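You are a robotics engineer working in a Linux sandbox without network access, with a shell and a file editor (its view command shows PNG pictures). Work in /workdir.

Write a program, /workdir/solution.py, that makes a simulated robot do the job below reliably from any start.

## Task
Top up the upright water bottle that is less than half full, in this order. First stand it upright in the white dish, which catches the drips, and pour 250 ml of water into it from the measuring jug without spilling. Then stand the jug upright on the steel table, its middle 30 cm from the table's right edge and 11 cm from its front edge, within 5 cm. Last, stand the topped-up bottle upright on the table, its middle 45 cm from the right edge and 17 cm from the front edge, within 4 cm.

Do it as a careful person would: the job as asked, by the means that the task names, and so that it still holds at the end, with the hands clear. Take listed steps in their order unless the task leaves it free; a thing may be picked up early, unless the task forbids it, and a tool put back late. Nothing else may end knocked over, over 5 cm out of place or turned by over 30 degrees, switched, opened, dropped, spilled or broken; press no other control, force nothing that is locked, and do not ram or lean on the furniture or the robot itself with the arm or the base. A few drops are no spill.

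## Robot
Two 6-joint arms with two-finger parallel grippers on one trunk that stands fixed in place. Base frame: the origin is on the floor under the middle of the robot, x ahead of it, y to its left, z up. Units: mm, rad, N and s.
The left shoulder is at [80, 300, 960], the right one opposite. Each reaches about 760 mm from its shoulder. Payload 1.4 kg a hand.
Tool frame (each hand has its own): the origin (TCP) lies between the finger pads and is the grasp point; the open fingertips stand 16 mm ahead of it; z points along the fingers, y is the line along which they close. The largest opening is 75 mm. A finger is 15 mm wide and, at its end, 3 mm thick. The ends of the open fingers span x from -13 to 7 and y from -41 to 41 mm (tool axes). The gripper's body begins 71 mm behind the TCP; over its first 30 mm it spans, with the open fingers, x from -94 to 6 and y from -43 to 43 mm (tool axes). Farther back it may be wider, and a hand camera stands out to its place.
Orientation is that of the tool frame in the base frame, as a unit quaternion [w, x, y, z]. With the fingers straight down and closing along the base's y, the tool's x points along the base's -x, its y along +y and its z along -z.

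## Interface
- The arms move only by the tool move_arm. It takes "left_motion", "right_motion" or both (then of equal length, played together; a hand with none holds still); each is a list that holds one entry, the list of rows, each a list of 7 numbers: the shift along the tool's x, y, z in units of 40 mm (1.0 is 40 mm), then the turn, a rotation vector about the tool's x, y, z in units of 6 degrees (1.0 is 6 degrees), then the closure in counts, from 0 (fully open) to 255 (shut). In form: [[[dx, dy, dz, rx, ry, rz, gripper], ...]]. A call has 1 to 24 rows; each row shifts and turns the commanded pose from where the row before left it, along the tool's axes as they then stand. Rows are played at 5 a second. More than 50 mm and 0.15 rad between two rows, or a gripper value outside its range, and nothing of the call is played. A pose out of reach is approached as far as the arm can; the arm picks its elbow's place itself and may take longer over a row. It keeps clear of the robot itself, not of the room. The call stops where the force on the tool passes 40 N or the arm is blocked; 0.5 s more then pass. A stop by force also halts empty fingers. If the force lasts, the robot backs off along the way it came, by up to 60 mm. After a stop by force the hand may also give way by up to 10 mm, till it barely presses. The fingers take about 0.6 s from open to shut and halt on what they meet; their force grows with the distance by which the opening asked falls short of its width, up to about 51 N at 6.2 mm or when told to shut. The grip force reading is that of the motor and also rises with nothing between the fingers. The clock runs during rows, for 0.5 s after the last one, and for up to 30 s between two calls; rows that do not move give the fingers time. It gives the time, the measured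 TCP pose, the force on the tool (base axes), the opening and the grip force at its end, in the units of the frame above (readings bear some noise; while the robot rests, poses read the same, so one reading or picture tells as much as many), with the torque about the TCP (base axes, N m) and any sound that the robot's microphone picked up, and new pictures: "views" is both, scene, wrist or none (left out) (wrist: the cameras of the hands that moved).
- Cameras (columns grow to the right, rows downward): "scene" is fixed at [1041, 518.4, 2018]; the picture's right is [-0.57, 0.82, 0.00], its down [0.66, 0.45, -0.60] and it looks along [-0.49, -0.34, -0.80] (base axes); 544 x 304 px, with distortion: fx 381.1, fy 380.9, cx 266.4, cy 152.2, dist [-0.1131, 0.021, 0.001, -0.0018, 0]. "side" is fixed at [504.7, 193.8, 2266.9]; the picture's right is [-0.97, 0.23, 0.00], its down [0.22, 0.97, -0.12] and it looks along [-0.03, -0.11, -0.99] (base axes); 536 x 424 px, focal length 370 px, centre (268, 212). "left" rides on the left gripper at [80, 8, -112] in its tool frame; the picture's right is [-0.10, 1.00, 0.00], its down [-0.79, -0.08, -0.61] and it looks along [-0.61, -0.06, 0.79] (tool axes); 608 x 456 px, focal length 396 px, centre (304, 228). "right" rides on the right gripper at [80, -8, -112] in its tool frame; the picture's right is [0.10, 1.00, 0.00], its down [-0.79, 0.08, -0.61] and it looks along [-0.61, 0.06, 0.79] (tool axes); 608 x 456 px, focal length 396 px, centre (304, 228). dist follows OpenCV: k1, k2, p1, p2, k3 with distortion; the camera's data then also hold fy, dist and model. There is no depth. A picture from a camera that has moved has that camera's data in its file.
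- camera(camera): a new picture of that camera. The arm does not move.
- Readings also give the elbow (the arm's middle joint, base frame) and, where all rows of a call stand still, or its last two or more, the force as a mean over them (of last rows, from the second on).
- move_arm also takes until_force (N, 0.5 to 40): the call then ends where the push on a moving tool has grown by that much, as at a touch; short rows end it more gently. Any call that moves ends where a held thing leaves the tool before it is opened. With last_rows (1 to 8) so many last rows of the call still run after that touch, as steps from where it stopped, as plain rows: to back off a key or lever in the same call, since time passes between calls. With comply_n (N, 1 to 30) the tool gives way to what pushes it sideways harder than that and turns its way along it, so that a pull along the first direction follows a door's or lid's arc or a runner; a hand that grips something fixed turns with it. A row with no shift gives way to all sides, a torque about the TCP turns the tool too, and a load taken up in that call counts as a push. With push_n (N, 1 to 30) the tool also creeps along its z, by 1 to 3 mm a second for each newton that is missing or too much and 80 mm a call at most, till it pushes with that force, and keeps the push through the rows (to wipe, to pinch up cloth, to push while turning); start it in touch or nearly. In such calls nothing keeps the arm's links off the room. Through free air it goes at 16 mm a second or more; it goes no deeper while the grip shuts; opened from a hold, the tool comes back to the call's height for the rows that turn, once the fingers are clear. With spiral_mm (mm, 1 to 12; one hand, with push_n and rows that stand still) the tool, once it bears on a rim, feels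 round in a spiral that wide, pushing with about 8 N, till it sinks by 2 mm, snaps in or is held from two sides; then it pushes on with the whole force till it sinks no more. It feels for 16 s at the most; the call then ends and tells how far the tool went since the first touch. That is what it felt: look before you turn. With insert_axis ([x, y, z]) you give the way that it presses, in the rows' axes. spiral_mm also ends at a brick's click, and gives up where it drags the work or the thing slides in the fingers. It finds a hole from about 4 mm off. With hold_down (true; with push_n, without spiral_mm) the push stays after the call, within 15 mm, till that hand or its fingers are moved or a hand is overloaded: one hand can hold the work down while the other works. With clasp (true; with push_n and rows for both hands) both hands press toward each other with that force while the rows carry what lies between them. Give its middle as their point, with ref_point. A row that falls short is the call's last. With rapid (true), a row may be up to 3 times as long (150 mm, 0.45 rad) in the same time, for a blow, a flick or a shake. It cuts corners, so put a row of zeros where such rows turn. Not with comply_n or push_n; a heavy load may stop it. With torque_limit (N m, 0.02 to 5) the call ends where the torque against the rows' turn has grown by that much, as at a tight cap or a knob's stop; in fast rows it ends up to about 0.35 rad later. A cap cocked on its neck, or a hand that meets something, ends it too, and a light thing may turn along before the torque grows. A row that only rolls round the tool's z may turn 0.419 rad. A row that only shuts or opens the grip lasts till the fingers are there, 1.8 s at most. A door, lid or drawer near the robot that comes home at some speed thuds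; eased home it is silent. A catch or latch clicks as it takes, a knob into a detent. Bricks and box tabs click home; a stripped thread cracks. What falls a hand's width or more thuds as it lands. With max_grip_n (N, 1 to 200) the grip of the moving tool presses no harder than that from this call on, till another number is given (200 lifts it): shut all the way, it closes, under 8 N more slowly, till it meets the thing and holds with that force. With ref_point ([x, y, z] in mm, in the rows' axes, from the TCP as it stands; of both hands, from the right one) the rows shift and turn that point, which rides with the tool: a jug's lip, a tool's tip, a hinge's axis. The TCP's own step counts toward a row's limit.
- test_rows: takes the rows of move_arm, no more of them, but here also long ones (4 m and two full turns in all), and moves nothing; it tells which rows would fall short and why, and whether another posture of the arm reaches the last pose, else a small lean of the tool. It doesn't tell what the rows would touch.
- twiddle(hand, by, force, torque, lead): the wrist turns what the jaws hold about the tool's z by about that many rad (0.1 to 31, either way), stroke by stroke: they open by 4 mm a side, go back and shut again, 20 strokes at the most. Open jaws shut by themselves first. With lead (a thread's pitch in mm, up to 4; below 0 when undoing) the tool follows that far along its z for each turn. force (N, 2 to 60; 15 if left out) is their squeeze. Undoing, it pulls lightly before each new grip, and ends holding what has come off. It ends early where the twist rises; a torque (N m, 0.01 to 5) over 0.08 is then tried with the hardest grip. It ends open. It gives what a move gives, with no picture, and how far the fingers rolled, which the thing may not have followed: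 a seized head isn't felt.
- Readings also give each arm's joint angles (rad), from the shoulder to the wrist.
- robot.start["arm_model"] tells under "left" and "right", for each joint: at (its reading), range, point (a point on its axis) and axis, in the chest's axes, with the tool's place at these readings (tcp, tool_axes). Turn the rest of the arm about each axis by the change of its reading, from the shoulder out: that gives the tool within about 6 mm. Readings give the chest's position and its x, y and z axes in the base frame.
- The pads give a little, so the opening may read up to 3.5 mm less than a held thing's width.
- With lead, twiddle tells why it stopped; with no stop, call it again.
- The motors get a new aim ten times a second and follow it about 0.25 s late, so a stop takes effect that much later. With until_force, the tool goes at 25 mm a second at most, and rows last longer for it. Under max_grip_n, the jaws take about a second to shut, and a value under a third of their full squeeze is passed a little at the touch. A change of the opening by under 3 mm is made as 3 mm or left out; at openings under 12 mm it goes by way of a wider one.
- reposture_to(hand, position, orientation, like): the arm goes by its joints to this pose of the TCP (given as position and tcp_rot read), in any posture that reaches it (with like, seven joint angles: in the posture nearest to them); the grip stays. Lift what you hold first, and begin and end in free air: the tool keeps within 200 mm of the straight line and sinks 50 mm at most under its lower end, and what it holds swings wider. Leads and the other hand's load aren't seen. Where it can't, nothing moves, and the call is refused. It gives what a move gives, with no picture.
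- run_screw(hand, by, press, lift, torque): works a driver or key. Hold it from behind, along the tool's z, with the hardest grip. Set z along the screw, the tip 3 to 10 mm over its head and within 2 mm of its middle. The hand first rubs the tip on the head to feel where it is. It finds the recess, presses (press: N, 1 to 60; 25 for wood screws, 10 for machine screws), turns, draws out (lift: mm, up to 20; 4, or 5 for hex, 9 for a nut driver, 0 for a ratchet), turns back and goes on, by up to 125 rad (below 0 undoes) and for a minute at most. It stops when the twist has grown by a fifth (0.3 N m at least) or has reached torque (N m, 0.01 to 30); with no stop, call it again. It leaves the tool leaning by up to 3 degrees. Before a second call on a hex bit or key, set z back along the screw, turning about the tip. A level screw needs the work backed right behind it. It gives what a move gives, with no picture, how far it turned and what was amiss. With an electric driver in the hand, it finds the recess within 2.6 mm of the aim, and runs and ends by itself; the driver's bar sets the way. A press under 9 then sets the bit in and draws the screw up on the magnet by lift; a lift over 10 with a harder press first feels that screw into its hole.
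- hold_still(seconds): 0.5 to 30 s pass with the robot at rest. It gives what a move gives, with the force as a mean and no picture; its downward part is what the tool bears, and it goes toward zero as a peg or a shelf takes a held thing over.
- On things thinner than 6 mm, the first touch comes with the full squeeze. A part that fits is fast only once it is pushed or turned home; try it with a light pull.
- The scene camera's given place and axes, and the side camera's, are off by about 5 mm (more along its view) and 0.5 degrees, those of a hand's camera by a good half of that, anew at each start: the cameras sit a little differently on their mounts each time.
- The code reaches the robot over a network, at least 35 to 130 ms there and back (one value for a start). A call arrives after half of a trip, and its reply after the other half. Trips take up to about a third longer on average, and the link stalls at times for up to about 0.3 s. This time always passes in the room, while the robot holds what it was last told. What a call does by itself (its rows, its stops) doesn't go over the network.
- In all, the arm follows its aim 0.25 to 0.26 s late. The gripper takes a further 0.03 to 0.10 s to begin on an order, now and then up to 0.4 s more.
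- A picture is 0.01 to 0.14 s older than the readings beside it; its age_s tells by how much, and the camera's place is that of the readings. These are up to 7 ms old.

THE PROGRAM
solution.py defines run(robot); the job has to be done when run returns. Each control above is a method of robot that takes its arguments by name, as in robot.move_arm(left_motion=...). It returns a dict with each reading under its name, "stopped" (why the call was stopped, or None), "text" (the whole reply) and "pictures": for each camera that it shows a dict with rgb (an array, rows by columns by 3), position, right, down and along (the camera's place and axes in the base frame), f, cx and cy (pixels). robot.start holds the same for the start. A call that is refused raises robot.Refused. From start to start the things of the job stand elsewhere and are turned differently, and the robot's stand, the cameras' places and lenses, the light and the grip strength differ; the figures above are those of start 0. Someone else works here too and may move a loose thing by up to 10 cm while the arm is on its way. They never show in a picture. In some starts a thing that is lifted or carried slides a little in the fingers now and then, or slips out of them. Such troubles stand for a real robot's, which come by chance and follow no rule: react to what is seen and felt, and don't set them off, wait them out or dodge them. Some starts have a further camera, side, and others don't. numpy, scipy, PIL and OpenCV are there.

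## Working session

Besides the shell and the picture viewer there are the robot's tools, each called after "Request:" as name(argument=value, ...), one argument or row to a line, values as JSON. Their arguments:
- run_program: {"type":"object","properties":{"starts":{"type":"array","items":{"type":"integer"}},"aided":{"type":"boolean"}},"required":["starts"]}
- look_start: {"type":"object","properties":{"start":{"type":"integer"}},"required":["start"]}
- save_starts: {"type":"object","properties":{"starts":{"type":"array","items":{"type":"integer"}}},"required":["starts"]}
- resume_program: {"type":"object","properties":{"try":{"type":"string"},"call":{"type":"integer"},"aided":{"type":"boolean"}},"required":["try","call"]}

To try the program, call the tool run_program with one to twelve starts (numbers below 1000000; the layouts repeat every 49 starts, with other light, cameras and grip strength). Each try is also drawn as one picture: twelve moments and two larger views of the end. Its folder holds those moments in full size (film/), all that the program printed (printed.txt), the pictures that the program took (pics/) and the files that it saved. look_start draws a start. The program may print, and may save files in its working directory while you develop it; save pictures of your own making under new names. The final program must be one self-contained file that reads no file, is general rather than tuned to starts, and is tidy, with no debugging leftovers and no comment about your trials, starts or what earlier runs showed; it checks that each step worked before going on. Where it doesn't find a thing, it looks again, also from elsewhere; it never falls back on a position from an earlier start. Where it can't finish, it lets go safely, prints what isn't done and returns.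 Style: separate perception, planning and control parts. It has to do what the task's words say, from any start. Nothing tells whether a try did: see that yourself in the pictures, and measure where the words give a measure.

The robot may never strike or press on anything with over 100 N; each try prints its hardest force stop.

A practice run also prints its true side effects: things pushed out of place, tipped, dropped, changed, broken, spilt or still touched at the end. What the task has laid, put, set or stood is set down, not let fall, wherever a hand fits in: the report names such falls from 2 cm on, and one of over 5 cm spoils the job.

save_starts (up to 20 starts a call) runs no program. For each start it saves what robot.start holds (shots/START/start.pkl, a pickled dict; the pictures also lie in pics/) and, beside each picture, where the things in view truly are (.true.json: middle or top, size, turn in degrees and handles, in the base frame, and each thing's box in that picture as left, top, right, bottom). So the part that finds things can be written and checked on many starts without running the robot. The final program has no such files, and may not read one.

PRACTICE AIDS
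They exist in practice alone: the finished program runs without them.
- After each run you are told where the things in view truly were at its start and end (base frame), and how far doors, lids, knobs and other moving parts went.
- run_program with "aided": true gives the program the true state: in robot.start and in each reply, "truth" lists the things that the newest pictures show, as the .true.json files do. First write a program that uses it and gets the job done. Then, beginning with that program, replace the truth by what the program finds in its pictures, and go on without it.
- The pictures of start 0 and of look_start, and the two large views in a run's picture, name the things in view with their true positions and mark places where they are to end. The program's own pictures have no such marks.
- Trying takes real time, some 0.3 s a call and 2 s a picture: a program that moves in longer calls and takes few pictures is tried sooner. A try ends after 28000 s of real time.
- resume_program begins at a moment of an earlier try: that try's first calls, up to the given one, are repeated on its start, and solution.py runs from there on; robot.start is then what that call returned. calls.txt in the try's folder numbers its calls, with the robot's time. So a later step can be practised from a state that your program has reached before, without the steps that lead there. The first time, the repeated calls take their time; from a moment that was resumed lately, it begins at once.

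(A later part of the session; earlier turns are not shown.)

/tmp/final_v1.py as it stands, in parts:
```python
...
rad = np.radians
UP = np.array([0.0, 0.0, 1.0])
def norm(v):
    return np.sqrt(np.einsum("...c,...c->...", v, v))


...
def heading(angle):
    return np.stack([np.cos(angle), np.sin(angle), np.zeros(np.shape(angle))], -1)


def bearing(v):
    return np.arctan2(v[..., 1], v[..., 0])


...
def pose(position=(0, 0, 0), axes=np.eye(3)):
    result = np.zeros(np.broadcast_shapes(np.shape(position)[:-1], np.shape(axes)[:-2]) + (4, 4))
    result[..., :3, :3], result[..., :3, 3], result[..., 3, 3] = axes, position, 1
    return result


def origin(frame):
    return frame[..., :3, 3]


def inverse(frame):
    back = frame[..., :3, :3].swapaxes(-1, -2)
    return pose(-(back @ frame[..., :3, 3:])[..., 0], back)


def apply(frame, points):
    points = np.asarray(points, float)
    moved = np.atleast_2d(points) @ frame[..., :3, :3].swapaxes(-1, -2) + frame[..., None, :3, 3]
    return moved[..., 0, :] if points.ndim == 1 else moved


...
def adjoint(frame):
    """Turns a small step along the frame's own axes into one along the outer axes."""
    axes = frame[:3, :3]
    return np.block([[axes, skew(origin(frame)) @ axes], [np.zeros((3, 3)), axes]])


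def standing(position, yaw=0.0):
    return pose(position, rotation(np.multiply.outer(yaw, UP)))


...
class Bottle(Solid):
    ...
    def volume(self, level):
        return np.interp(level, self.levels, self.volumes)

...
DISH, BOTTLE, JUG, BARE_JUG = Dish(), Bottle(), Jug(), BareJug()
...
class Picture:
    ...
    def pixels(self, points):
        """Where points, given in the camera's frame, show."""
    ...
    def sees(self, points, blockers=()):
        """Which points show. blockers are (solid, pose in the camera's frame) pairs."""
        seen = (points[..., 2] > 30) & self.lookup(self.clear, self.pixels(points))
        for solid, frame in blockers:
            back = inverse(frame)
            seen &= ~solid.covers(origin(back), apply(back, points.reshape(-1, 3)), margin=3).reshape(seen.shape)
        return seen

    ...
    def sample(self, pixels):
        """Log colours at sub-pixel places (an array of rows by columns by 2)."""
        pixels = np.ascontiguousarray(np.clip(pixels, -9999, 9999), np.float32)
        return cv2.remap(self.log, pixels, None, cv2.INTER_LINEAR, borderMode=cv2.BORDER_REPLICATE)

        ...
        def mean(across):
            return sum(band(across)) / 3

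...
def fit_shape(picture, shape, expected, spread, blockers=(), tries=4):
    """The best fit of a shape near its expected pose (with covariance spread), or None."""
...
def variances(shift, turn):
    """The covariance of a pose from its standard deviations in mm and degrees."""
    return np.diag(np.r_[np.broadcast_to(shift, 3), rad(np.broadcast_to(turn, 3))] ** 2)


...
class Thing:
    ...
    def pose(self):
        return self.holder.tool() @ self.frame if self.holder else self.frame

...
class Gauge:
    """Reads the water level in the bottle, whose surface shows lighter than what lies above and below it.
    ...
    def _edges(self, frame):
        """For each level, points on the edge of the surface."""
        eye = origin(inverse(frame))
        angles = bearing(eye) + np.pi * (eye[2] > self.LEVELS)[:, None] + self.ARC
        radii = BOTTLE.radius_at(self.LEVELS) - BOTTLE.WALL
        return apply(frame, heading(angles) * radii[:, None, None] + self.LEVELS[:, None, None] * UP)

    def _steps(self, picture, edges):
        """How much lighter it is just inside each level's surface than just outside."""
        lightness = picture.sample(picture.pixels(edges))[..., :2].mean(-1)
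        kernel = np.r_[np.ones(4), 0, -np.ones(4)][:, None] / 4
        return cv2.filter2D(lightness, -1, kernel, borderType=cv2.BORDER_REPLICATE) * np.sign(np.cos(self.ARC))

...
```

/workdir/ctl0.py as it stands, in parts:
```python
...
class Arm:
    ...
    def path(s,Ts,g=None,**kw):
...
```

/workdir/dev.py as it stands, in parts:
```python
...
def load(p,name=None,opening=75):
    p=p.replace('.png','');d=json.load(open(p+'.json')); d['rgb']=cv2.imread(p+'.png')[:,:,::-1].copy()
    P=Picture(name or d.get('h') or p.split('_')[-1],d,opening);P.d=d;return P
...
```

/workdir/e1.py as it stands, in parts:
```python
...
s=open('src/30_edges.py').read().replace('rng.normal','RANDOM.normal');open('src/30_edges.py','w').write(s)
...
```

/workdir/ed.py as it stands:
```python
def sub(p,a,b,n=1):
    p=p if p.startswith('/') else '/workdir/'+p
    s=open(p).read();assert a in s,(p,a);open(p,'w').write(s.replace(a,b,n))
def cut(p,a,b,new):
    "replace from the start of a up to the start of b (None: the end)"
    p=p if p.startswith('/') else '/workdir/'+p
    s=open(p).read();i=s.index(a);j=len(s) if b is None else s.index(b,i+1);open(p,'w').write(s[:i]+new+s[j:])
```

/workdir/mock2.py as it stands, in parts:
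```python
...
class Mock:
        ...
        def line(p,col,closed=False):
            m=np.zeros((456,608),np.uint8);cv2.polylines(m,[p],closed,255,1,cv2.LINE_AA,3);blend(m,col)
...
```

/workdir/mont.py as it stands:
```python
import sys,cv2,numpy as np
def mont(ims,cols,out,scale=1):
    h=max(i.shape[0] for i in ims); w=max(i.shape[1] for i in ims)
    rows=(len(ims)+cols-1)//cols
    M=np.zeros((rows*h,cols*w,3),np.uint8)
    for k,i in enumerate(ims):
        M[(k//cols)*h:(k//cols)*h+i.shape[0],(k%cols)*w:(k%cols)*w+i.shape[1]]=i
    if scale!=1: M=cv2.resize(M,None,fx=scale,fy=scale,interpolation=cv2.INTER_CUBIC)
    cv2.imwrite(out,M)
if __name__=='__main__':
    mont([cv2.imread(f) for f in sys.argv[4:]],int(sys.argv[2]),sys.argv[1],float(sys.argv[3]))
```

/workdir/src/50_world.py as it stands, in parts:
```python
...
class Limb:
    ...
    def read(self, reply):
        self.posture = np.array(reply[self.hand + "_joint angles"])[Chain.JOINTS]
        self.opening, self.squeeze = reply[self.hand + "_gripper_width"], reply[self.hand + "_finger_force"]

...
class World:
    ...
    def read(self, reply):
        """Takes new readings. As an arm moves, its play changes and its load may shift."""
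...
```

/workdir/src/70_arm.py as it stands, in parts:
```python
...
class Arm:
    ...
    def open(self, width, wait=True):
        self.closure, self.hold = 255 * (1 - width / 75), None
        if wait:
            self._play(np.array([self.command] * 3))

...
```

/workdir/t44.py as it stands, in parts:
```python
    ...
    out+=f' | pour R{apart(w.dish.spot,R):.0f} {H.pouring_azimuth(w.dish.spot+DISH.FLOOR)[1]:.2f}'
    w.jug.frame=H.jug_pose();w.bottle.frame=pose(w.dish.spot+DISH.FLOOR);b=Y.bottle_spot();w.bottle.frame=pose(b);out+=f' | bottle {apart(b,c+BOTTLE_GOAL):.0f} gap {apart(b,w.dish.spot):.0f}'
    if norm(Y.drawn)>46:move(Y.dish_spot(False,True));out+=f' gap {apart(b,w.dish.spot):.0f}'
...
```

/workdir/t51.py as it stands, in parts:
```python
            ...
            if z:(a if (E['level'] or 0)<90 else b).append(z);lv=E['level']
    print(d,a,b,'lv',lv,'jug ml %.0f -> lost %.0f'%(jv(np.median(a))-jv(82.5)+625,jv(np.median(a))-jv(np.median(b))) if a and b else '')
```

```bash
cd /workdir; for d in runs/0{19,20,21,22,23,24,25,26,27}_start*; do n=$(grep -c "RAISED.*\(slid\|left the tool\|slipped\)" $d/log.txt); if [ "$n" -gt 0 ]; then echo "== $d"; grep -B1 "RAISED.*\(slid\|left the tool\|slipped\)" $d/log.txt | grep -v "RAISED\|^--" | awk '{o=""; for(i=1;i<=NF;i++) if($i!~/^dq/) o=o" "$i; print o}' | sed 's/dq\[[^]]*\]//' | cut -c1-170; fi; done; ls -d runs/0{19,20,21,22,23,24,25,26,27}_start* | wc -l
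```

```text
== runs/020_start11
 23 42.2 146s l 5 move<lead<lift<take_bottle miss[ 0. 0. 26.] -2.5 3.4 -6.6 -0. 0.3] w12.5 g0.0 F[-2. -0. -1.] W2.3 lead24 stopped in row 5 (left hand): the held thing le
== runs/020_start9
 24 42.6 136s l 5 move<lead<lift<take_bottle miss[-3. 2. 25.] -1.9 1.9 -4.8 0.1 -0.2] w0.0 g46.1 F[ 1. 0. -1.] W2.3 lead26 stopped in row 5 (left hand): the held thing le
 231 240.4 2621s r rep move<lead<lift<take_bottle miss[ 5. 2. -8.] -0. -3. 12.2 -15.9 0.3 0.2] w10.4 g0.1 F[4. 3. 1.] W4.7 lead51 stopped (right hand): the held thing lef
== runs/021_start53
 24 53.2 229s l 5 move<lead<lift<take_bottle miss[ 2. -1. 22.] -2.1 3.1 -6.8 -0.1 0.1] w0.0 g0.0 F[-2. -0. -0.] W2.3 lead28 stopped in row 4 (left hand): the held thing l
 209 229.8 3106s r rep move<lead<lift<take_bottle miss[ 5. 5. -8.] 0.2 -1.6 8. -11.1 -0.1 0.2] w12.4 g0.1 F[-4. -2. -2.] W4.8 lead55 stopped (right hand): the held thing 
== runs/021_start56
 47 77.9 355s l 5 move<lead<lift<take_bottle miss[ 2. 2. 25.] -1.5 1.4 -5.7 -0.1 0.1] w0.0 g45.6 F[ 0. -1. -1.] W2.3 lead28 stopped in row 5 (left hand): the held thing l
 63 105.8 483s l 5 move<lead<lift<take_bottle miss[ 1. -0. 23.] -1.8 2.2 -6. -0.2 0.4] w0.0 g45.4 F[ 0. -1. 0.] W2.3 lead29 stopped in row 5 (left hand): the held thing l
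== runs/022_start113
 23 47.2 195s l 5 move<lead<lift<take_bottle miss[-1. 1. 22.] -1.7 2.7 -6.3 -0.1 0.3] w8.3 g0.0 F[ 2. -0. 1.] W2.3 lead26 stopped in row 4 (left hand): the held thing lef
 225 236.7 3555s r rep move<lead<lift<take_bottle miss[ 2. 2. -10.] -0.1 -0.8 9.5 -14.9 -0.5 0.2] w12.2 g0.1 F[-1. -1. -2.] W4.7 lead58 stopped (right hand): the held thi
== runs/022_start116
 221 221.1 3471s r rep move<lead<lift<take_bottle miss[ 6. 5. -10.] 0.1 -2.8 11.9 -15. -0.1 -0. ] w13.0 g0.1 F[-6. -3. -4.] W4.8 lead54 stopped (right hand): the held thi
== runs/022_start118
 23 47.5 216s l 5 move<lead<lift<take_bottle miss[-4. 2. 30.] -1.1 0.1 -4.2 0.3 0.3] w0.0 g23.6 F[ 5. -1. 2.] W2.3 lead28 stopped in row 5 (left hand): the held thing lef
== runs/024_start214
 290 318.7 5287s r rep move<lead<lift<take_bottle miss[ 7. 4. -14.] 0.1 -2.9 12.7 -15.7 0.4 0.1] w17.0 g0.0 F[ 1. 1. -1.] W4.9 lead56 stopped (right hand): the held thing
== runs/025_start217
 49 93.7 417s r rep move<lead<lift<take_jug miss[ 4. 6. -21.] 0.4 2.9 1.4 -4.4 -1.3 2.2] w14.5 g0.7 F[ 1. -0. -7.] W7.3 lead46
 92 150.5 870s r rep move<lead<lift<take_jug miss[ 8. 7. -9.] 0.5 2.8 2. -7.5 -1. 2.9] w17.0 g1.4 F[-1. -0. -8.] W7.3 lead78
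== runs/026_start323
 58 97.9 530s r rep move<lead<carry<_approach miss[ -33. -89. -159.] -2.8 -9.9 47.2 -35.1 25.5 33. ] w24.3 g9.7 F[ 1. 1. -11.] W7.3 lead100
== runs/027_start217
 145 152.2 1431s r rep move<lead<_aim<_stream miss[-2. -2. 22.] -0.3 -1.6 -1.7 -0.1 0.2] w0.0 g44.6 F[-1. -0. 1.] W5.8 lead70 stopped (right hand): the held thing left th
 274 261.3 3076s r rep move<lead<_aim<_stream miss[-9. -2. 44.] 0.3 -1. -2. -4.9 0.5 0.6] w0.0 g43.7 F[ 1. -0. 0.] W5.6 lead66 stopped (right hand): the held thing left t
== runs/027_start323
 172 174.1 1711s r rep move<lead<carry<hover miss[ 8. 58. 84.] 10.5 -1. -17.7 17.9 9.6 -14.9] w2.7 g0.1 F[ 4. 2. -2.] W4.8 lead52
== runs/027_start344
 93 153.4 747s r rep move<lead<lift<take_jug miss[4. 6. 2.] 0.9 -0.8 -1.1 -1.3 2.8] w15.7 g2.0 F[-0. 0. -7.] W7.3 lead92
== runs/027_start348
 40 75.8 291s l 5 move<lead<lift<take_bottle miss[ 1. 1. 23.] -1.9 2.8 -7.1 -0. 0.1] w0.0 g43.9 F[-4. 1. -4.] W2.4 lead32 stopped in row 4 (left hand): the held thing lef
 260 306.6 2597s r rep move<lead<lift<take_bottle miss[6. 3. 7.] -0. -1.8 6.8 -11.1 -0.1 -0.1] w12.6 g0.0 F[-7. -4. -5.] W4.8 lead58 stopped (right hand): the held thing 
 282 340.7 2819s r rep move<lead<lift<take_bottle miss[ 6. 3. -7.] -0.1 -3. 12.9 -17.3 -0.2 0.3] w9.8 g0.0 F[2. 1. 3.] W4.8 lead58 stopped (right hand): the held thing le
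== runs/027_start349
 45 82.3 315s l 5 move<lead<lift<take_bottle miss[-4. 1. 29.] -1.8 1.1 -4.6 -0.1 0.3] w0.0 g45.1 F[1. 0. 0.] W2.4 lead30 stopped in row 5 (left hand): the held thing left
 154 234.8 1322s r rep move<lead<_aim<run miss[-1. 2. 4.] 0.1 -0.4 0.3 -0.6 -0.1 0.1] w8.8 g59.1 F[ -3. 0. -10.] W7.3 lead100
 188 278.7 1645s r rep lift<take_jug<g<attempt miss[ 9. 3. 33.] -0.9 -1.3 -3.6 -0.5 2.3] w0.0 g44.3 F[-0. 0. -1.] W7.3 lead90 stopped (right hand): the held thing left th
72
```

```bash
cd /workdir; python3 - <<'E'
import glob,re
# every call with a load where the squeeze is low or the opening jumped
for d in sorted(glob.glob('runs/0[12][0-9]_start*')):
    try: L=open(d+'/log.txt').read().split('\n')
    except: continue
    prev={}
    for l in L:
        m=re.match(r'\s*(\d+)\s+([\d.]+)\s+\d+s\s+([lr]) (\S+) (\S+) .* w([\d.]+) g([\d.]+) .*W([\d.]+)',l)
        if not m: continue
        n,t,h,k,fn,w,g,W=m.groups();w,g,W=float(w),float(g),float(W)
        p=prev.get(h)
        if p and p[2]>2 and W>2 and p[1]>15 and p[0]>3 and (g<0.8*p[1] or abs(w-p[0])>0.65):
            print(d[5:],n,t,h,fn,'w',p[0],'->',w,'g',p[1],'->',g,'W',W)
        prev[h]=(w,g,W)
E
```

```text
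017_start21 372 353.9 r move<lift<take_jug<g w 9.9 -> 0.0 g 58.0 -> 43.1 W 6.6
017_start21 440 455.4 r move<lift<take_jug<g w 9.9 -> 10.6 g 58.1 -> 52.9 W 6.6
017_start21 444 459.1 r move<lead<carry<_approach w 10.6 -> 9.6 g 52.9 -> 57.7 W 6.6
017_start21 477 485.7 r move<lead<_aim<_stream w 9.6 -> 8.6 g 58.0 -> 58.4 W 6.6
017_start21 541 547.3 r move<lead<carry<hover w 8.3 -> 0.0 g 58.6 -> 45.0 W 4.3
017_start28 48 74.3 r move<lead<turn_jug<g w 7.0 -> 6.0 g 49.4 -> 49.3 W 3.0
017_start35 344 329.9 r move<lift<take_jug<g w 9.9 -> 15.5 g 52.8 -> 2.3 W 6.5
017_start35 495 498.2 r lift<take_jug<g<run w 7.3 -> 0.0 g 52.8 -> 37.4 W 2.1
017_start5 491 496.1 r move<lift<take_jug<g w 9.7 -> 14.8 g 56.7 -> 0.1 W 6.7
017_start6 64 108.5 r move<lead<turn_jug<g w 6.3 -> 5.5 g 59.2 -> 58.5 W 3.0
018_start35 23 47.2 l move<lift<take_bottle<run w 25.0 -> 0.0 g 20.9 -> 40.6 W 2.2
018_start35 40 75.9 l move<lead<carry<hover w 24.5 -> 23.6 g 26.0 -> 23.0 W 2.3
018_start50 23 47.2 l move<lift<take_bottle<run w 23.8 -> 4.3 g 22.2 -> 0.0 W 2.2
020_start11 23 42.2 l move<lead<lift<take_bottle w 24.2 -> 12.5 g 23.0 -> 0.0 W 2.3
020_start9 24 42.6 l move<lead<lift<take_bottle w 24.9 -> 0.0 g 23.6 -> 46.1 W 2.3
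020_start9 230 239.4 r move<lead<lift<take_bottle w 25.1 -> 20.9 g 25.3 -> 0.0 W 4.7
021_start53 24 53.2 l move<lead<lift<take_bottle w 23.8 -> 0.0 g 24.5 -> 0.0 W 2.3
021_start53 209 229.8 r move<lead<lift<take_bottle w 24.5 -> 12.4 g 24.9 -> 0.1 W 4.8
021_start56 47 77.9 l move<lead<lift<take_bottle w 23.6 -> 0.0 g 23.9 -> 45.6 W 2.3
021_start56 63 105.8 l move<lead<lift<take_bottle w 23.8 -> 0.0 g 24.1 -> 45.4 W 2.3
022_start113 23 47.2 l move<lead<lift<take_bottle w 24.7 -> 8.3 g 22.2 -> 0.0 W 2.3
022_start113 225 236.7 r move<lead<lift<take_bottle w 24.1 -> 12.2 g 22.5 -> 0.1 W 4.7
022_start116 221 221.1 r move<lead<lift<take_bottle w 25.1 -> 13.0 g 22.8 -> 0.1 W 4.8
022_start118 23 47.5 l move<lead<lift<take_bottle w 24.9 -> 0.0 g 23.2 -> 23.6 W 2.3
023_start181 198 203.1 r lift<take_bottle<stand_bottle_on_table<g w 25.5 -> 24.8 g 21.3 -> 24.9 W 4.9
024_start214 80 126.8 r move<lead<carry<_approach w 9.9 -> 21.4 g 54.3 -> 4.6 W 7.3
024_start214 116 162.9 r move<lead<carry<free w 8.8 -> 0.0 g 53.8 -> 19.9 W 7.3
024_start214 290 318.7 r move<lead<lift<take_bottle w 25.2 -> 17.0 g 22.5 -> 0.0 W 4.9
025_start217 49 93.7 r move<lead<lift<take_jug w 9.8 -> 14.5 g 58.3 -> 0.7 W 7.3
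025_start217 92 150.5 r move<lead<lift<take_jug w 9.8 -> 17.0 g 57.5 -> 1.4 W 7.3
026_start323 58 97.9 r move<lead<carry<_approach w 9.9 -> 24.3 g 57.9 -> 9.7 W 7.3
027_start214 80 124.0 r move<lead<carry<_approach w 9.9 -> 9.2 g 53.9 -> 54.0 W 7.3
027_start217 145 152.2 r move<lead<_aim<_stream w 8.5 -> 0.0 g 57.9 -> 44.6 W 5.8
027_start217 251 248.2 r move<lead<_aim<_stream w 9.5 -> 8.8 g 57.8 -> 57.7 W 5.8
027_start217 274 261.3 r move<lead<_aim<_stream w 8.5 -> 0.0 g 57.5 -> 43.7 W 5.6
027_start323 26 54.3 l move<lead<carry<hover w 24.7 -> 23.9 g 22.5 -> 21.0 W 2.4
027_start323 172 174.1 r move<lead<carry<hover w 8.7 -> 2.7 g 57.9 -> 0.1 W 4.8
027_start344 93 153.4 r move<lead<lift<take_jug w 9.0 -> 15.7 g 55.2 -> 2.0 W 7.3
027_start348 40 75.8 l move<lead<lift<take_bottle w 24.1 -> 0.0 g 21.2 -> 43.9 W 2.4
027_start348 56 104.7 l move<lead<lift<take_bottle w 24.5 -> 23.8 g 22.6 -> 22.0 W 2.4
027_start348 260 306.6 r move<lead<lift<take_bottle w 24.5 -> 12.6 g 22.8 -> 0.0 W 4.8
027_start348 281 339.8 r move<lead<lift<take_bottle w 24.5 -> 24.8 g 22.8 -> 0.2 W 4.8
027_start349 45 82.3 l move<lead<lift<take_bottle w 24.6 -> 0.0 g 23.2 -> 45.1 W 2.4
027_start349 149 229.3 r move<lead<_aim<_close_in w 9.9 -> 9.0 g 59.0 -> 59.3 W 7.3
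027_start349 188 278.7 r lift<take_jug<g<attempt w 8.3 -> 0.0 g 59.4 -> 44.3 W 7.3
```

```bash
cd /workdir; cat dev.py rec.py; cat runs/028_start41/pics/331_left.json; cat places.py; cat t57.py
```

```text
import json,glob,pickle,os,sys,time
from mont import mont
for _f in sorted(glob.glob('/workdir/src/*.py')): exec(compile(open(_f).read(),_f,'exec'))
np.set_printoptions(precision=2,suppress=True,linewidth=170)
def load(p,name=None,opening=75):
    p=p.replace('.png','');d=json.load(open(p+'.json')); d['rgb']=cv2.imread(p+'.png')[:,:,::-1].copy()
    P=Picture(name or d.get('h') or p.split('_')[-1],d,opening);P.d=d;return P
COL=[(0,0,255),(0,255,0),(0,255,255),(255,0,255),(255,255,0)]
def draw(P,uvs,s=1,crop=None,txt='',r=3):
    im=P.rgb[:,:,::-1].copy(); o=np.zeros(2)
    if crop is not None: im=im[crop[1]:crop[1]+crop[3],crop[0]:crop[0]+crop[2]]; o=np.array(crop[:2])
    im=cv2.resize(im,None,fx=s,fy=s,interpolation=cv2.INTER_CUBIC)
    for k,uv in enumerate(uvs):
        for u in uv:
            if np.all(np.abs(u)<5000): cv2.circle(im,tuple(int(x) for x in np.round(((u-o+.5)*s-.5)*4)),r,COL[k%5],-1,cv2.LINE_AA,2)
    cv2.putText(im,txt,(5,im.shape[0]-8),0,.55,(255,255,255),1,cv2.LINE_AA)
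    return im
def truths(s):
    T={}
    for f in glob.glob(f'/workdir/shots/{s%49}/pics/*.true.json'):
        for th in json.load(open(f))['things']: T[th['name']]=th
    j=T['measuring jug'];y=rad(j['yaw']+180);c=np.array(j['centre'])+14.7*heading(y)
    if 'filling table apron' in T: a=np.array(T['filling table apron']['top'][:2])
    else: a=np.array(T['pump switch']['centre'][:2])+[-49,639]
    return dict(jug=standing((c[0],c[1],890),y),bottle=standing((*T['part-filled water bottle']["centre"][:2],890)),dish=standing((*T["dish"]["top"][:2],890)),table=standing((a[0]-110,a[1]-650,890)))
def adj(T):
    R=T[:3,:3];p=T[:3,3];S=np.array([[0,-p[2],p[1]],[p[2],0,-p[0]],[-p[1],p[0],0]]);return np.block([[R,S@R],[np.zeros((3,3)),R]])
def plot(x,ys,lo,hi,txt='',marks=(),size=(400,190),cols=((0,0,255),(0,160,0),(255,0,0),(0,0,0),(200,0,200))):
    im=np.full((size[1],size[0],3),255,np.uint8);X=lambda v:(np.asarray(v)-x[0])/(x[-1]-x[0])*(size[0]-1);Y=lambda v:(hi-np.clip(v,lo,hi))/(hi-lo)*(size[1]-1)
    cv2.line(im,(0,int(Y(0))),(size[0],int(Y(0))),(180,180,180))
    for m in marks: cv2.line(im,(int(X(m)),0),(int(X(m)),size[1]),(0,200,220))
    for y,c in zip(ys,cols): cv2.polylines(im,[np.int32(np.c_[X(x),Y(y)])],False,c,1,cv2.LINE_AA)
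    cv2.rectangle(im,(0,0),(size[0]-1,size[1]-1),(0,0,0));cv2.putText(im,txt,(5,15),0,.45,(0,0,0),1,cv2.LINE_AA);return im
from dev import *
def record(d):
    f=open(f'{d}/rec.pkl','rb');R=dict(start=pickle.load(f),calls={},est={},dir=d)
    while True:
        try:e=pickle.load(f)
        except EOFError:break
        if e[0]=='call':R['calls'][e[1]]=e[2:]
        if e[0]=='est':R['est'][e[1]]=dict(e[3],hand=e[2],where=e[3]['where'].replace('_track<_close_in','_approach').replace('_track<_look','_look'))
    fs=[f for f in sorted(glob.glob(f'{d}/pics/*.png'),key=lambda f:int(os.path.basename(f).split('_')[0])) if not os.path.basename(f).startswith('000')]
    R['files']=dict(zip([n for n,c in R['calls'].items() if c[0]=='camera'],fs))
    return R
def opening(R,n,h):
    for k in range(n,0,-1):
        r=R['calls'][k][2]
        if h+'_gripper_width' in r:return r[h+'_gripper_width']
    return 75
def pic(R,n,scale=1.):
    h=R['calls'][n][1]['camera'];d=dict(R['calls'][n][2]['pictures'][h]);d['rgb']=cv2.imread(R['files'][n])[:,:,::-1].copy()
    return Picture(h,d,opening(R,n,h),scale)
def truth(R,n):
    return {t['name']:t for t in R['calls'][n][2].get('truth') or []}
def overlay(R,n,s=1,crop=None,marks=True,r=3):
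    P=pic(R,n);E=R['est'][n];C=inverse(E['cam']);uvs=[]
    for name,sh in (('bottle',BOTTLE),('dish',DISH),('jug',BARE_JUG if E['bare'] else JUG)):
        if name in E['poses'] and marks:
            F=C@E['poses'][name];p=apply(F,sh.contours(origin(inverse(F)))[0]);uvs.append(P.pixels(p[p[:,2]>30])[::2])
        else:uvs.append([])
    if 'bottle' in E['poses'] and E['level'] and marks:uvs.append(P.pixels(Gauge()._edges(C@E['poses']['bottle'])[int(E['level']-12)][[0,1,2,26,27,28]]))
    return draw(P,uvs,s,crop,f"{R['dir'][-7:]} {n} {E['hand'][0]} {E['where'].split('<')[1] if '<' in E['where'] else ''} lv{E['level']}",r)
if __name__=='__main__':
    a=sys.argv[1:];d=glob.glob(f'runs/{a[0]}')[0];R=record(d);ns=[]
    for x in a[2:]:
        if '-' in x:
            lo,hi,*st=map(int,x.split('-'));ns+=[n for n in R['est'] if lo<=n<=hi][::st[0] if st else 1]
        elif x.isdigit():ns.append(int(x))
    cols=int(a[1]);mont([overlay(R,n,marks='raw' not in a) for n in ns],cols,'v/a.png',min(1,1824/608/cols))
{"position": [539.0, 250.1, 1240.8], "right": [0.4022, -0.4513, 0.7966], "down": [-0.9052, -0.0659, 0.4198], "along": [-0.1369, -0.89, -0.435], "f": 396.4, "cx": 304.0, "cy": 228.0, "age_s": 0.028}# end places against goals, from pasted numbers: start ax ay bx by jx jy dish0 dish1
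import numpy as np,sys
for l in sys.stdin:
    n,ax,ay,bx,by,jx,jy,d0,d1,e0,e1=map(float,l.split())
    print(int(n),'bottle',np.hypot(bx-ax-60,by-ay+200).round(),(bx-ax-60,by-ay+200),'jug',np.hypot(jx-ax,jy-ay+350).round(),'dish',np.hypot(d0-e0,d1-e1).round())
"the dish at the end"
from rec import *
ims=[]
for d in sys.argv[1:]:
    R=record('runs/'+d);n=max(R['est']);E=R['est'][n];P=pic(R,n);F=inverse(E['cam'])@E['poses']['dish']
    u,v=np.meshgrid(np.arange(-90,90,.4),np.arange(-90,90,.4));uv=P.pixels(apply(F,np.stack([u,v,4+0*u],-1).reshape(-1,3))).reshape(*u.shape,2).astype(np.float32)
    im=cv2.remap(P.rgb[:,:,::-1],uv,None,cv2.INTER_CUBIC).astype(np.float32);im=np.uint8(np.clip(im*.75+2.5*(im-cv2.GaussianBlur(im,(0,0),4)),0,255))
    cv2.putText(im,d,(2,16),0,.6,(0,0,255),2);ims.append(im)
mont(ims,4,'v/a.png',1)
```

```bash
cd /workdir
cat > facts.txt <<'E'
028_start39 557 -195 30 584 -232 -81 653 -74 589 10 585 120 603 2
028_start40 634 -327 -72 639 -283 -88 716 -129 620 -69 635 70 620 -69
028_start41 633 -185 -176 533 -182 -75 605 -22 497 5 535 170 497 5
028_start42 572 -213 174 585 -234 -82 656 -81 579 -10 585 120 579 -10
028_start43 502 -210 105 536 -230 -80 610 -86 540 -3 535 120 540 -3
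028_start44 499 -180 -99 537 -185 -75 598 -19 495 60 535 170 495 60
028_start45 635 -201 40 586 -181 -76 652 -26 557 42 585 170 576 29
028_start46 670 -185 92 584 -230 -82 651 -70 545 10 585 120 545 10
E
cat > t90.py <<'E'
"levels in jug and bottle from a final run's own pictures; facts: run jug0(x y turn) jug1(x y turn) bottle1 dish1 apron dish0"
from dev import *
LEV=np.arange(20.,110.,.25);ARC=rad(np.arange(-70,71,2.))
def jv(z):
    zz=np.arange(0,z,.05);return (np.pi*(47.4+.0675*zz)**2).sum()*.05/1000
def fit(P,shape,T):
    F=inverse(P.frame)@T
    if P.sees(apply(F,shape.skin)).mean()<.75 or norm(origin(F))>620:return
    A=adjoint(inverse(F));S=A@variances(5,3.5)@A.T+variances(3,.3)
    f=fit_shape(P,shape,F,S,tries=4)
    if f and f.score>.26 and f.share>.7:
        g=fit_shape(P,shape,f.frame,variances(3,1.),tries=2);return (g or f).frame
def level(P,F):
    eye=origin(inverse(F));out=[]
    for k in (1,0):
        A=apply(F,heading(bearing(eye)+k*np.pi+ARC)*(47.4+.0675*LEV)[:,None,None]+LEV[:,None,None]*UP)
        S=P.sample(P.pixels(A)).mean(-1);r=(np.roll(S,8,0)+np.roll(S,-8,0))/2-S
        out.append(np.median(r,1)[10:-10])
    v=np.convolve(out[0]+out[1],np.ones(3)/3,'same');return LEV[10:-10][v.argmax()]
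def jugpose(x,y,t):
    a=rad(t+180);return standing(np.array([x,y,890])+14.7*heading(a),a)
ims=[];dishes=[]
for l in open('facts.txt'):
    r,*v=l.split();v=list(map(float,v))
    if not any(r.startswith(a) for a in sys.argv[1:]):continue
    fs=[f for f in sorted(glob.glob(f'runs/{r}/pics/*.png')) if not os.path.basename(f).startswith('000')]
    a=[];b=[]
    for f in fs[:7]:
        P=load(f);F=fit(P,JUG,jugpose(*v[:3]))
        if F is not None:a.append(level(P,F))
    for f in fs[-14:]:
        P=load(f);F=fit(P,JUG,jugpose(*v[3:6]))
        if F is not None:b.append(level(P,F))
    P=load(fs[-1]);F=fit(P,BOTTLE,pose((v[6],v[7],890)));lv=None
    if F is not None:
        G=Gauge();s=np.clip(G._steps(P,G._edges(F))/.12,-1,1).mean(1);lv=G.LEVELS[100:][s[100:].argmax()]
        az=bearing(origin(inverse(F)));u,z=np.meshgrid(np.arange(-45,45,.5),np.arange(240,-10,-.5))
        pts=u[...,None]*heading(az+np.pi/2)+z[...,None]*UP
        im=cv2.remap(P.rgb[:,:,::-1],P.pixels(apply(F,pts.reshape(-1,3))).reshape(*u.shape,2).astype(np.float32),None,cv2.INTER_CUBIC)
        y=int((240-BOTTLE.level(BOTTLE.volume(72)+250))*2);cv2.line(im,(0,y),(22,y),(0,0,255),1);cv2.line(im,(158,y),(180,y),(0,0,255),1)
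        cv2.putText(im,r[9:],(2,16),0,.6,(0,0,255),2);ims.append(im)
    for f in fs[::-1][:8]:
        P=load(f);F=fit(P,DISH,pose((v[8],v[9],890)))
        if F is not None:
            u,w=np.meshgrid(np.arange(-72,72,.8),np.arange(-72,72,.8));uv=P.pixels(apply(F,np.stack([u,w,4+0*u],-1).reshape(-1,3))).reshape(*u.shape,2).astype(np.float32)
            im=cv2.remap(P.rgb[:,:,::-1],uv,None,cv2.INTER_CUBIC).astype(np.float32);im=np.uint8(np.clip(im*.75+2.5*(im-cv2.GaussianBlur(im,(0,0),3)),0,255))
            cv2.putText(im,r[9:],(2,16),0,.6,(0,0,255),2);dishes.append(im);break
    ax,ay=v[10:12]
    print(r,a,b,'lost %.0f'%(jv(np.median(a))-jv(np.median(b))) if a and b else '','| bottle',lv,'gain %.0f'%(BOTTLE.volume(lv)-BOTTLE.volume(72)) if lv else '',
      '| off: bottle %.0f jug %.0f dish %.0f'%(np.hypot(v[6]-ax-60,v[7]-ay+200),np.hypot(v[3]-ax,v[4]-ay+350),np.hypot(v[8]-v[12],v[9]-v[13])),flush=True)
n=max(len(ims),len(dishes));pad=lambda L:np.hstack(L+[0*L[0]]*(n-len(L)))
cv2.imwrite('v/a.png',np.vstack([pad(ims),pad(dishes)]))
E
export OMP_NUM_THREADS=1 OPENBLAS_NUM_THREADS=1; time timeout 500 python3 t90.py 028
```

```text
028_start39 [np.float64(78.25), np.float64(79.5)] [np.float64(49.25), np.float64(60.5), np.float64(49.5), np.float64(50.0)] lost 245 | bottle None  | off: bottle 10 jug 2 dish 16
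028_start40 [np.float64(78.0)] [np.float64(48.0), np.float64(50.0), np.float64(38.75), np.float64(49.75), np.float64(49.75)] lost 237 | bottle 165.0 gain 244 | off: bottle 21 jug 5 dish 0
028_start41 [np.float64(78.75)] [np.float64(44.75), np.float64(47.75), np.float64(48.75), np.float64(48.25), np.float64(47.75), np.float64(48.0)] lost 259 | bottle 121.0 gain 142 | off: bottle 13 jug 3 dish 0
028_start42 [np.float64(78.25), np.float64(80.0)] [np.float64(49.25), np.float64(49.25), np.float64(50.5), np.float64(50.5)] lost 246 | bottle None  | off: bottle 11 jug 4 dish 0
028_start43 [np.float64(78.5), np.float64(79.0)] [np.float64(48.5), np.float64(48.75), np.float64(48.5)] lost 254 | bottle None  | off: bottle 16 jug 1 dish 0
028_start44 [np.float64(78.5), np.float64(80.25)] [np.float64(48.5), np.float64(49.5), np.float64(49.25), np.float64(47.75)] lost 256 | bottle None  | off: bottle 11 jug 5 dish 0
028_start45 [np.float64(76.75)] [np.float64(46.25), np.float64(48.75), np.float64(49.25)] lost 235 | bottle None  | off: bottle 8 jug 1 dish 23
028_start46 [np.float64(78.25), np.float64(96.0)] [np.float64(46.75), np.float64(49.0), np.float64(49.0), np.float64(50.75), np.float64(49.75), np.float64(49.5)] lost 322 | bottle 165.0 gain 244 | off: bottle 12 jug 1 dish 0
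real	1m2.114s
user	1m4.458s
sys	0m3.688s
```

```bash
cd /workdir; python3 - <<'E'
import sys;sys.path.insert(0,'/workdir')
from ed import sub
sub('t90.py',"def fit(P,shape,T):","def fit(P,shape,T,least=.75):")
sub('t90.py',".mean()<.75 or",".mean()<least or")
sub('t90.py',"f.score>.26 and f.share>.7","f.score>.24 and f.share>least-.1")
sub('t90.py',"F=fit(P,BOTTLE,pose((v[6],v[7],890)));lv=None","F=fit(P,BOTTLE,pose((v[6],v[7],890)),.4);lv=None")
sub('t90.py',"lv=G.LEVELS[100:][s[100:].argmax()]","lv=G.LEVELS[130:][s[130:].argmax()]")
sub('t90.py',"a.append(level(P,F))","a.append(float(level(P,F)))")
sub('t90.py',"b.append(level(P,F))","b.append(float(level(P,F)))")
E
export OMP_NUM_THREADS=1 OPENBLAS_NUM_THREADS=1; time timeout 500 python3 t90.py 028 | cut -c1-11,60-
```

```text
028_start395 | bottle 164.0 gain 241 | off: bottle 10 jug 2 dish 16
028_start40237 | bottle 165.0 gain 244 | off: bottle 21 jug 5 dish 0
028_start415, 48.0] lost 258 | bottle 164.0 gain 241 | off: bottle 13 jug 3 dish 0
028_start42] lost 243 | bottle 166.0 gain 247 | off: bottle 11 jug 4 dish 0
028_start43 | bottle None  | off: bottle 16 jug 1 dish 0
028_start44lost 255 | bottle None  | off: bottle 11 jug 5 dish 0
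028_start45168.0 gain 253 | off: bottle 8 jug 1 dish 23
028_start46, 49.5] lost 322 | bottle 165.0 gain 244 | off: bottle 12 jug 1 dish 0
real	1m0.594s
user	1m5.431s
sys	0m3.231s
```

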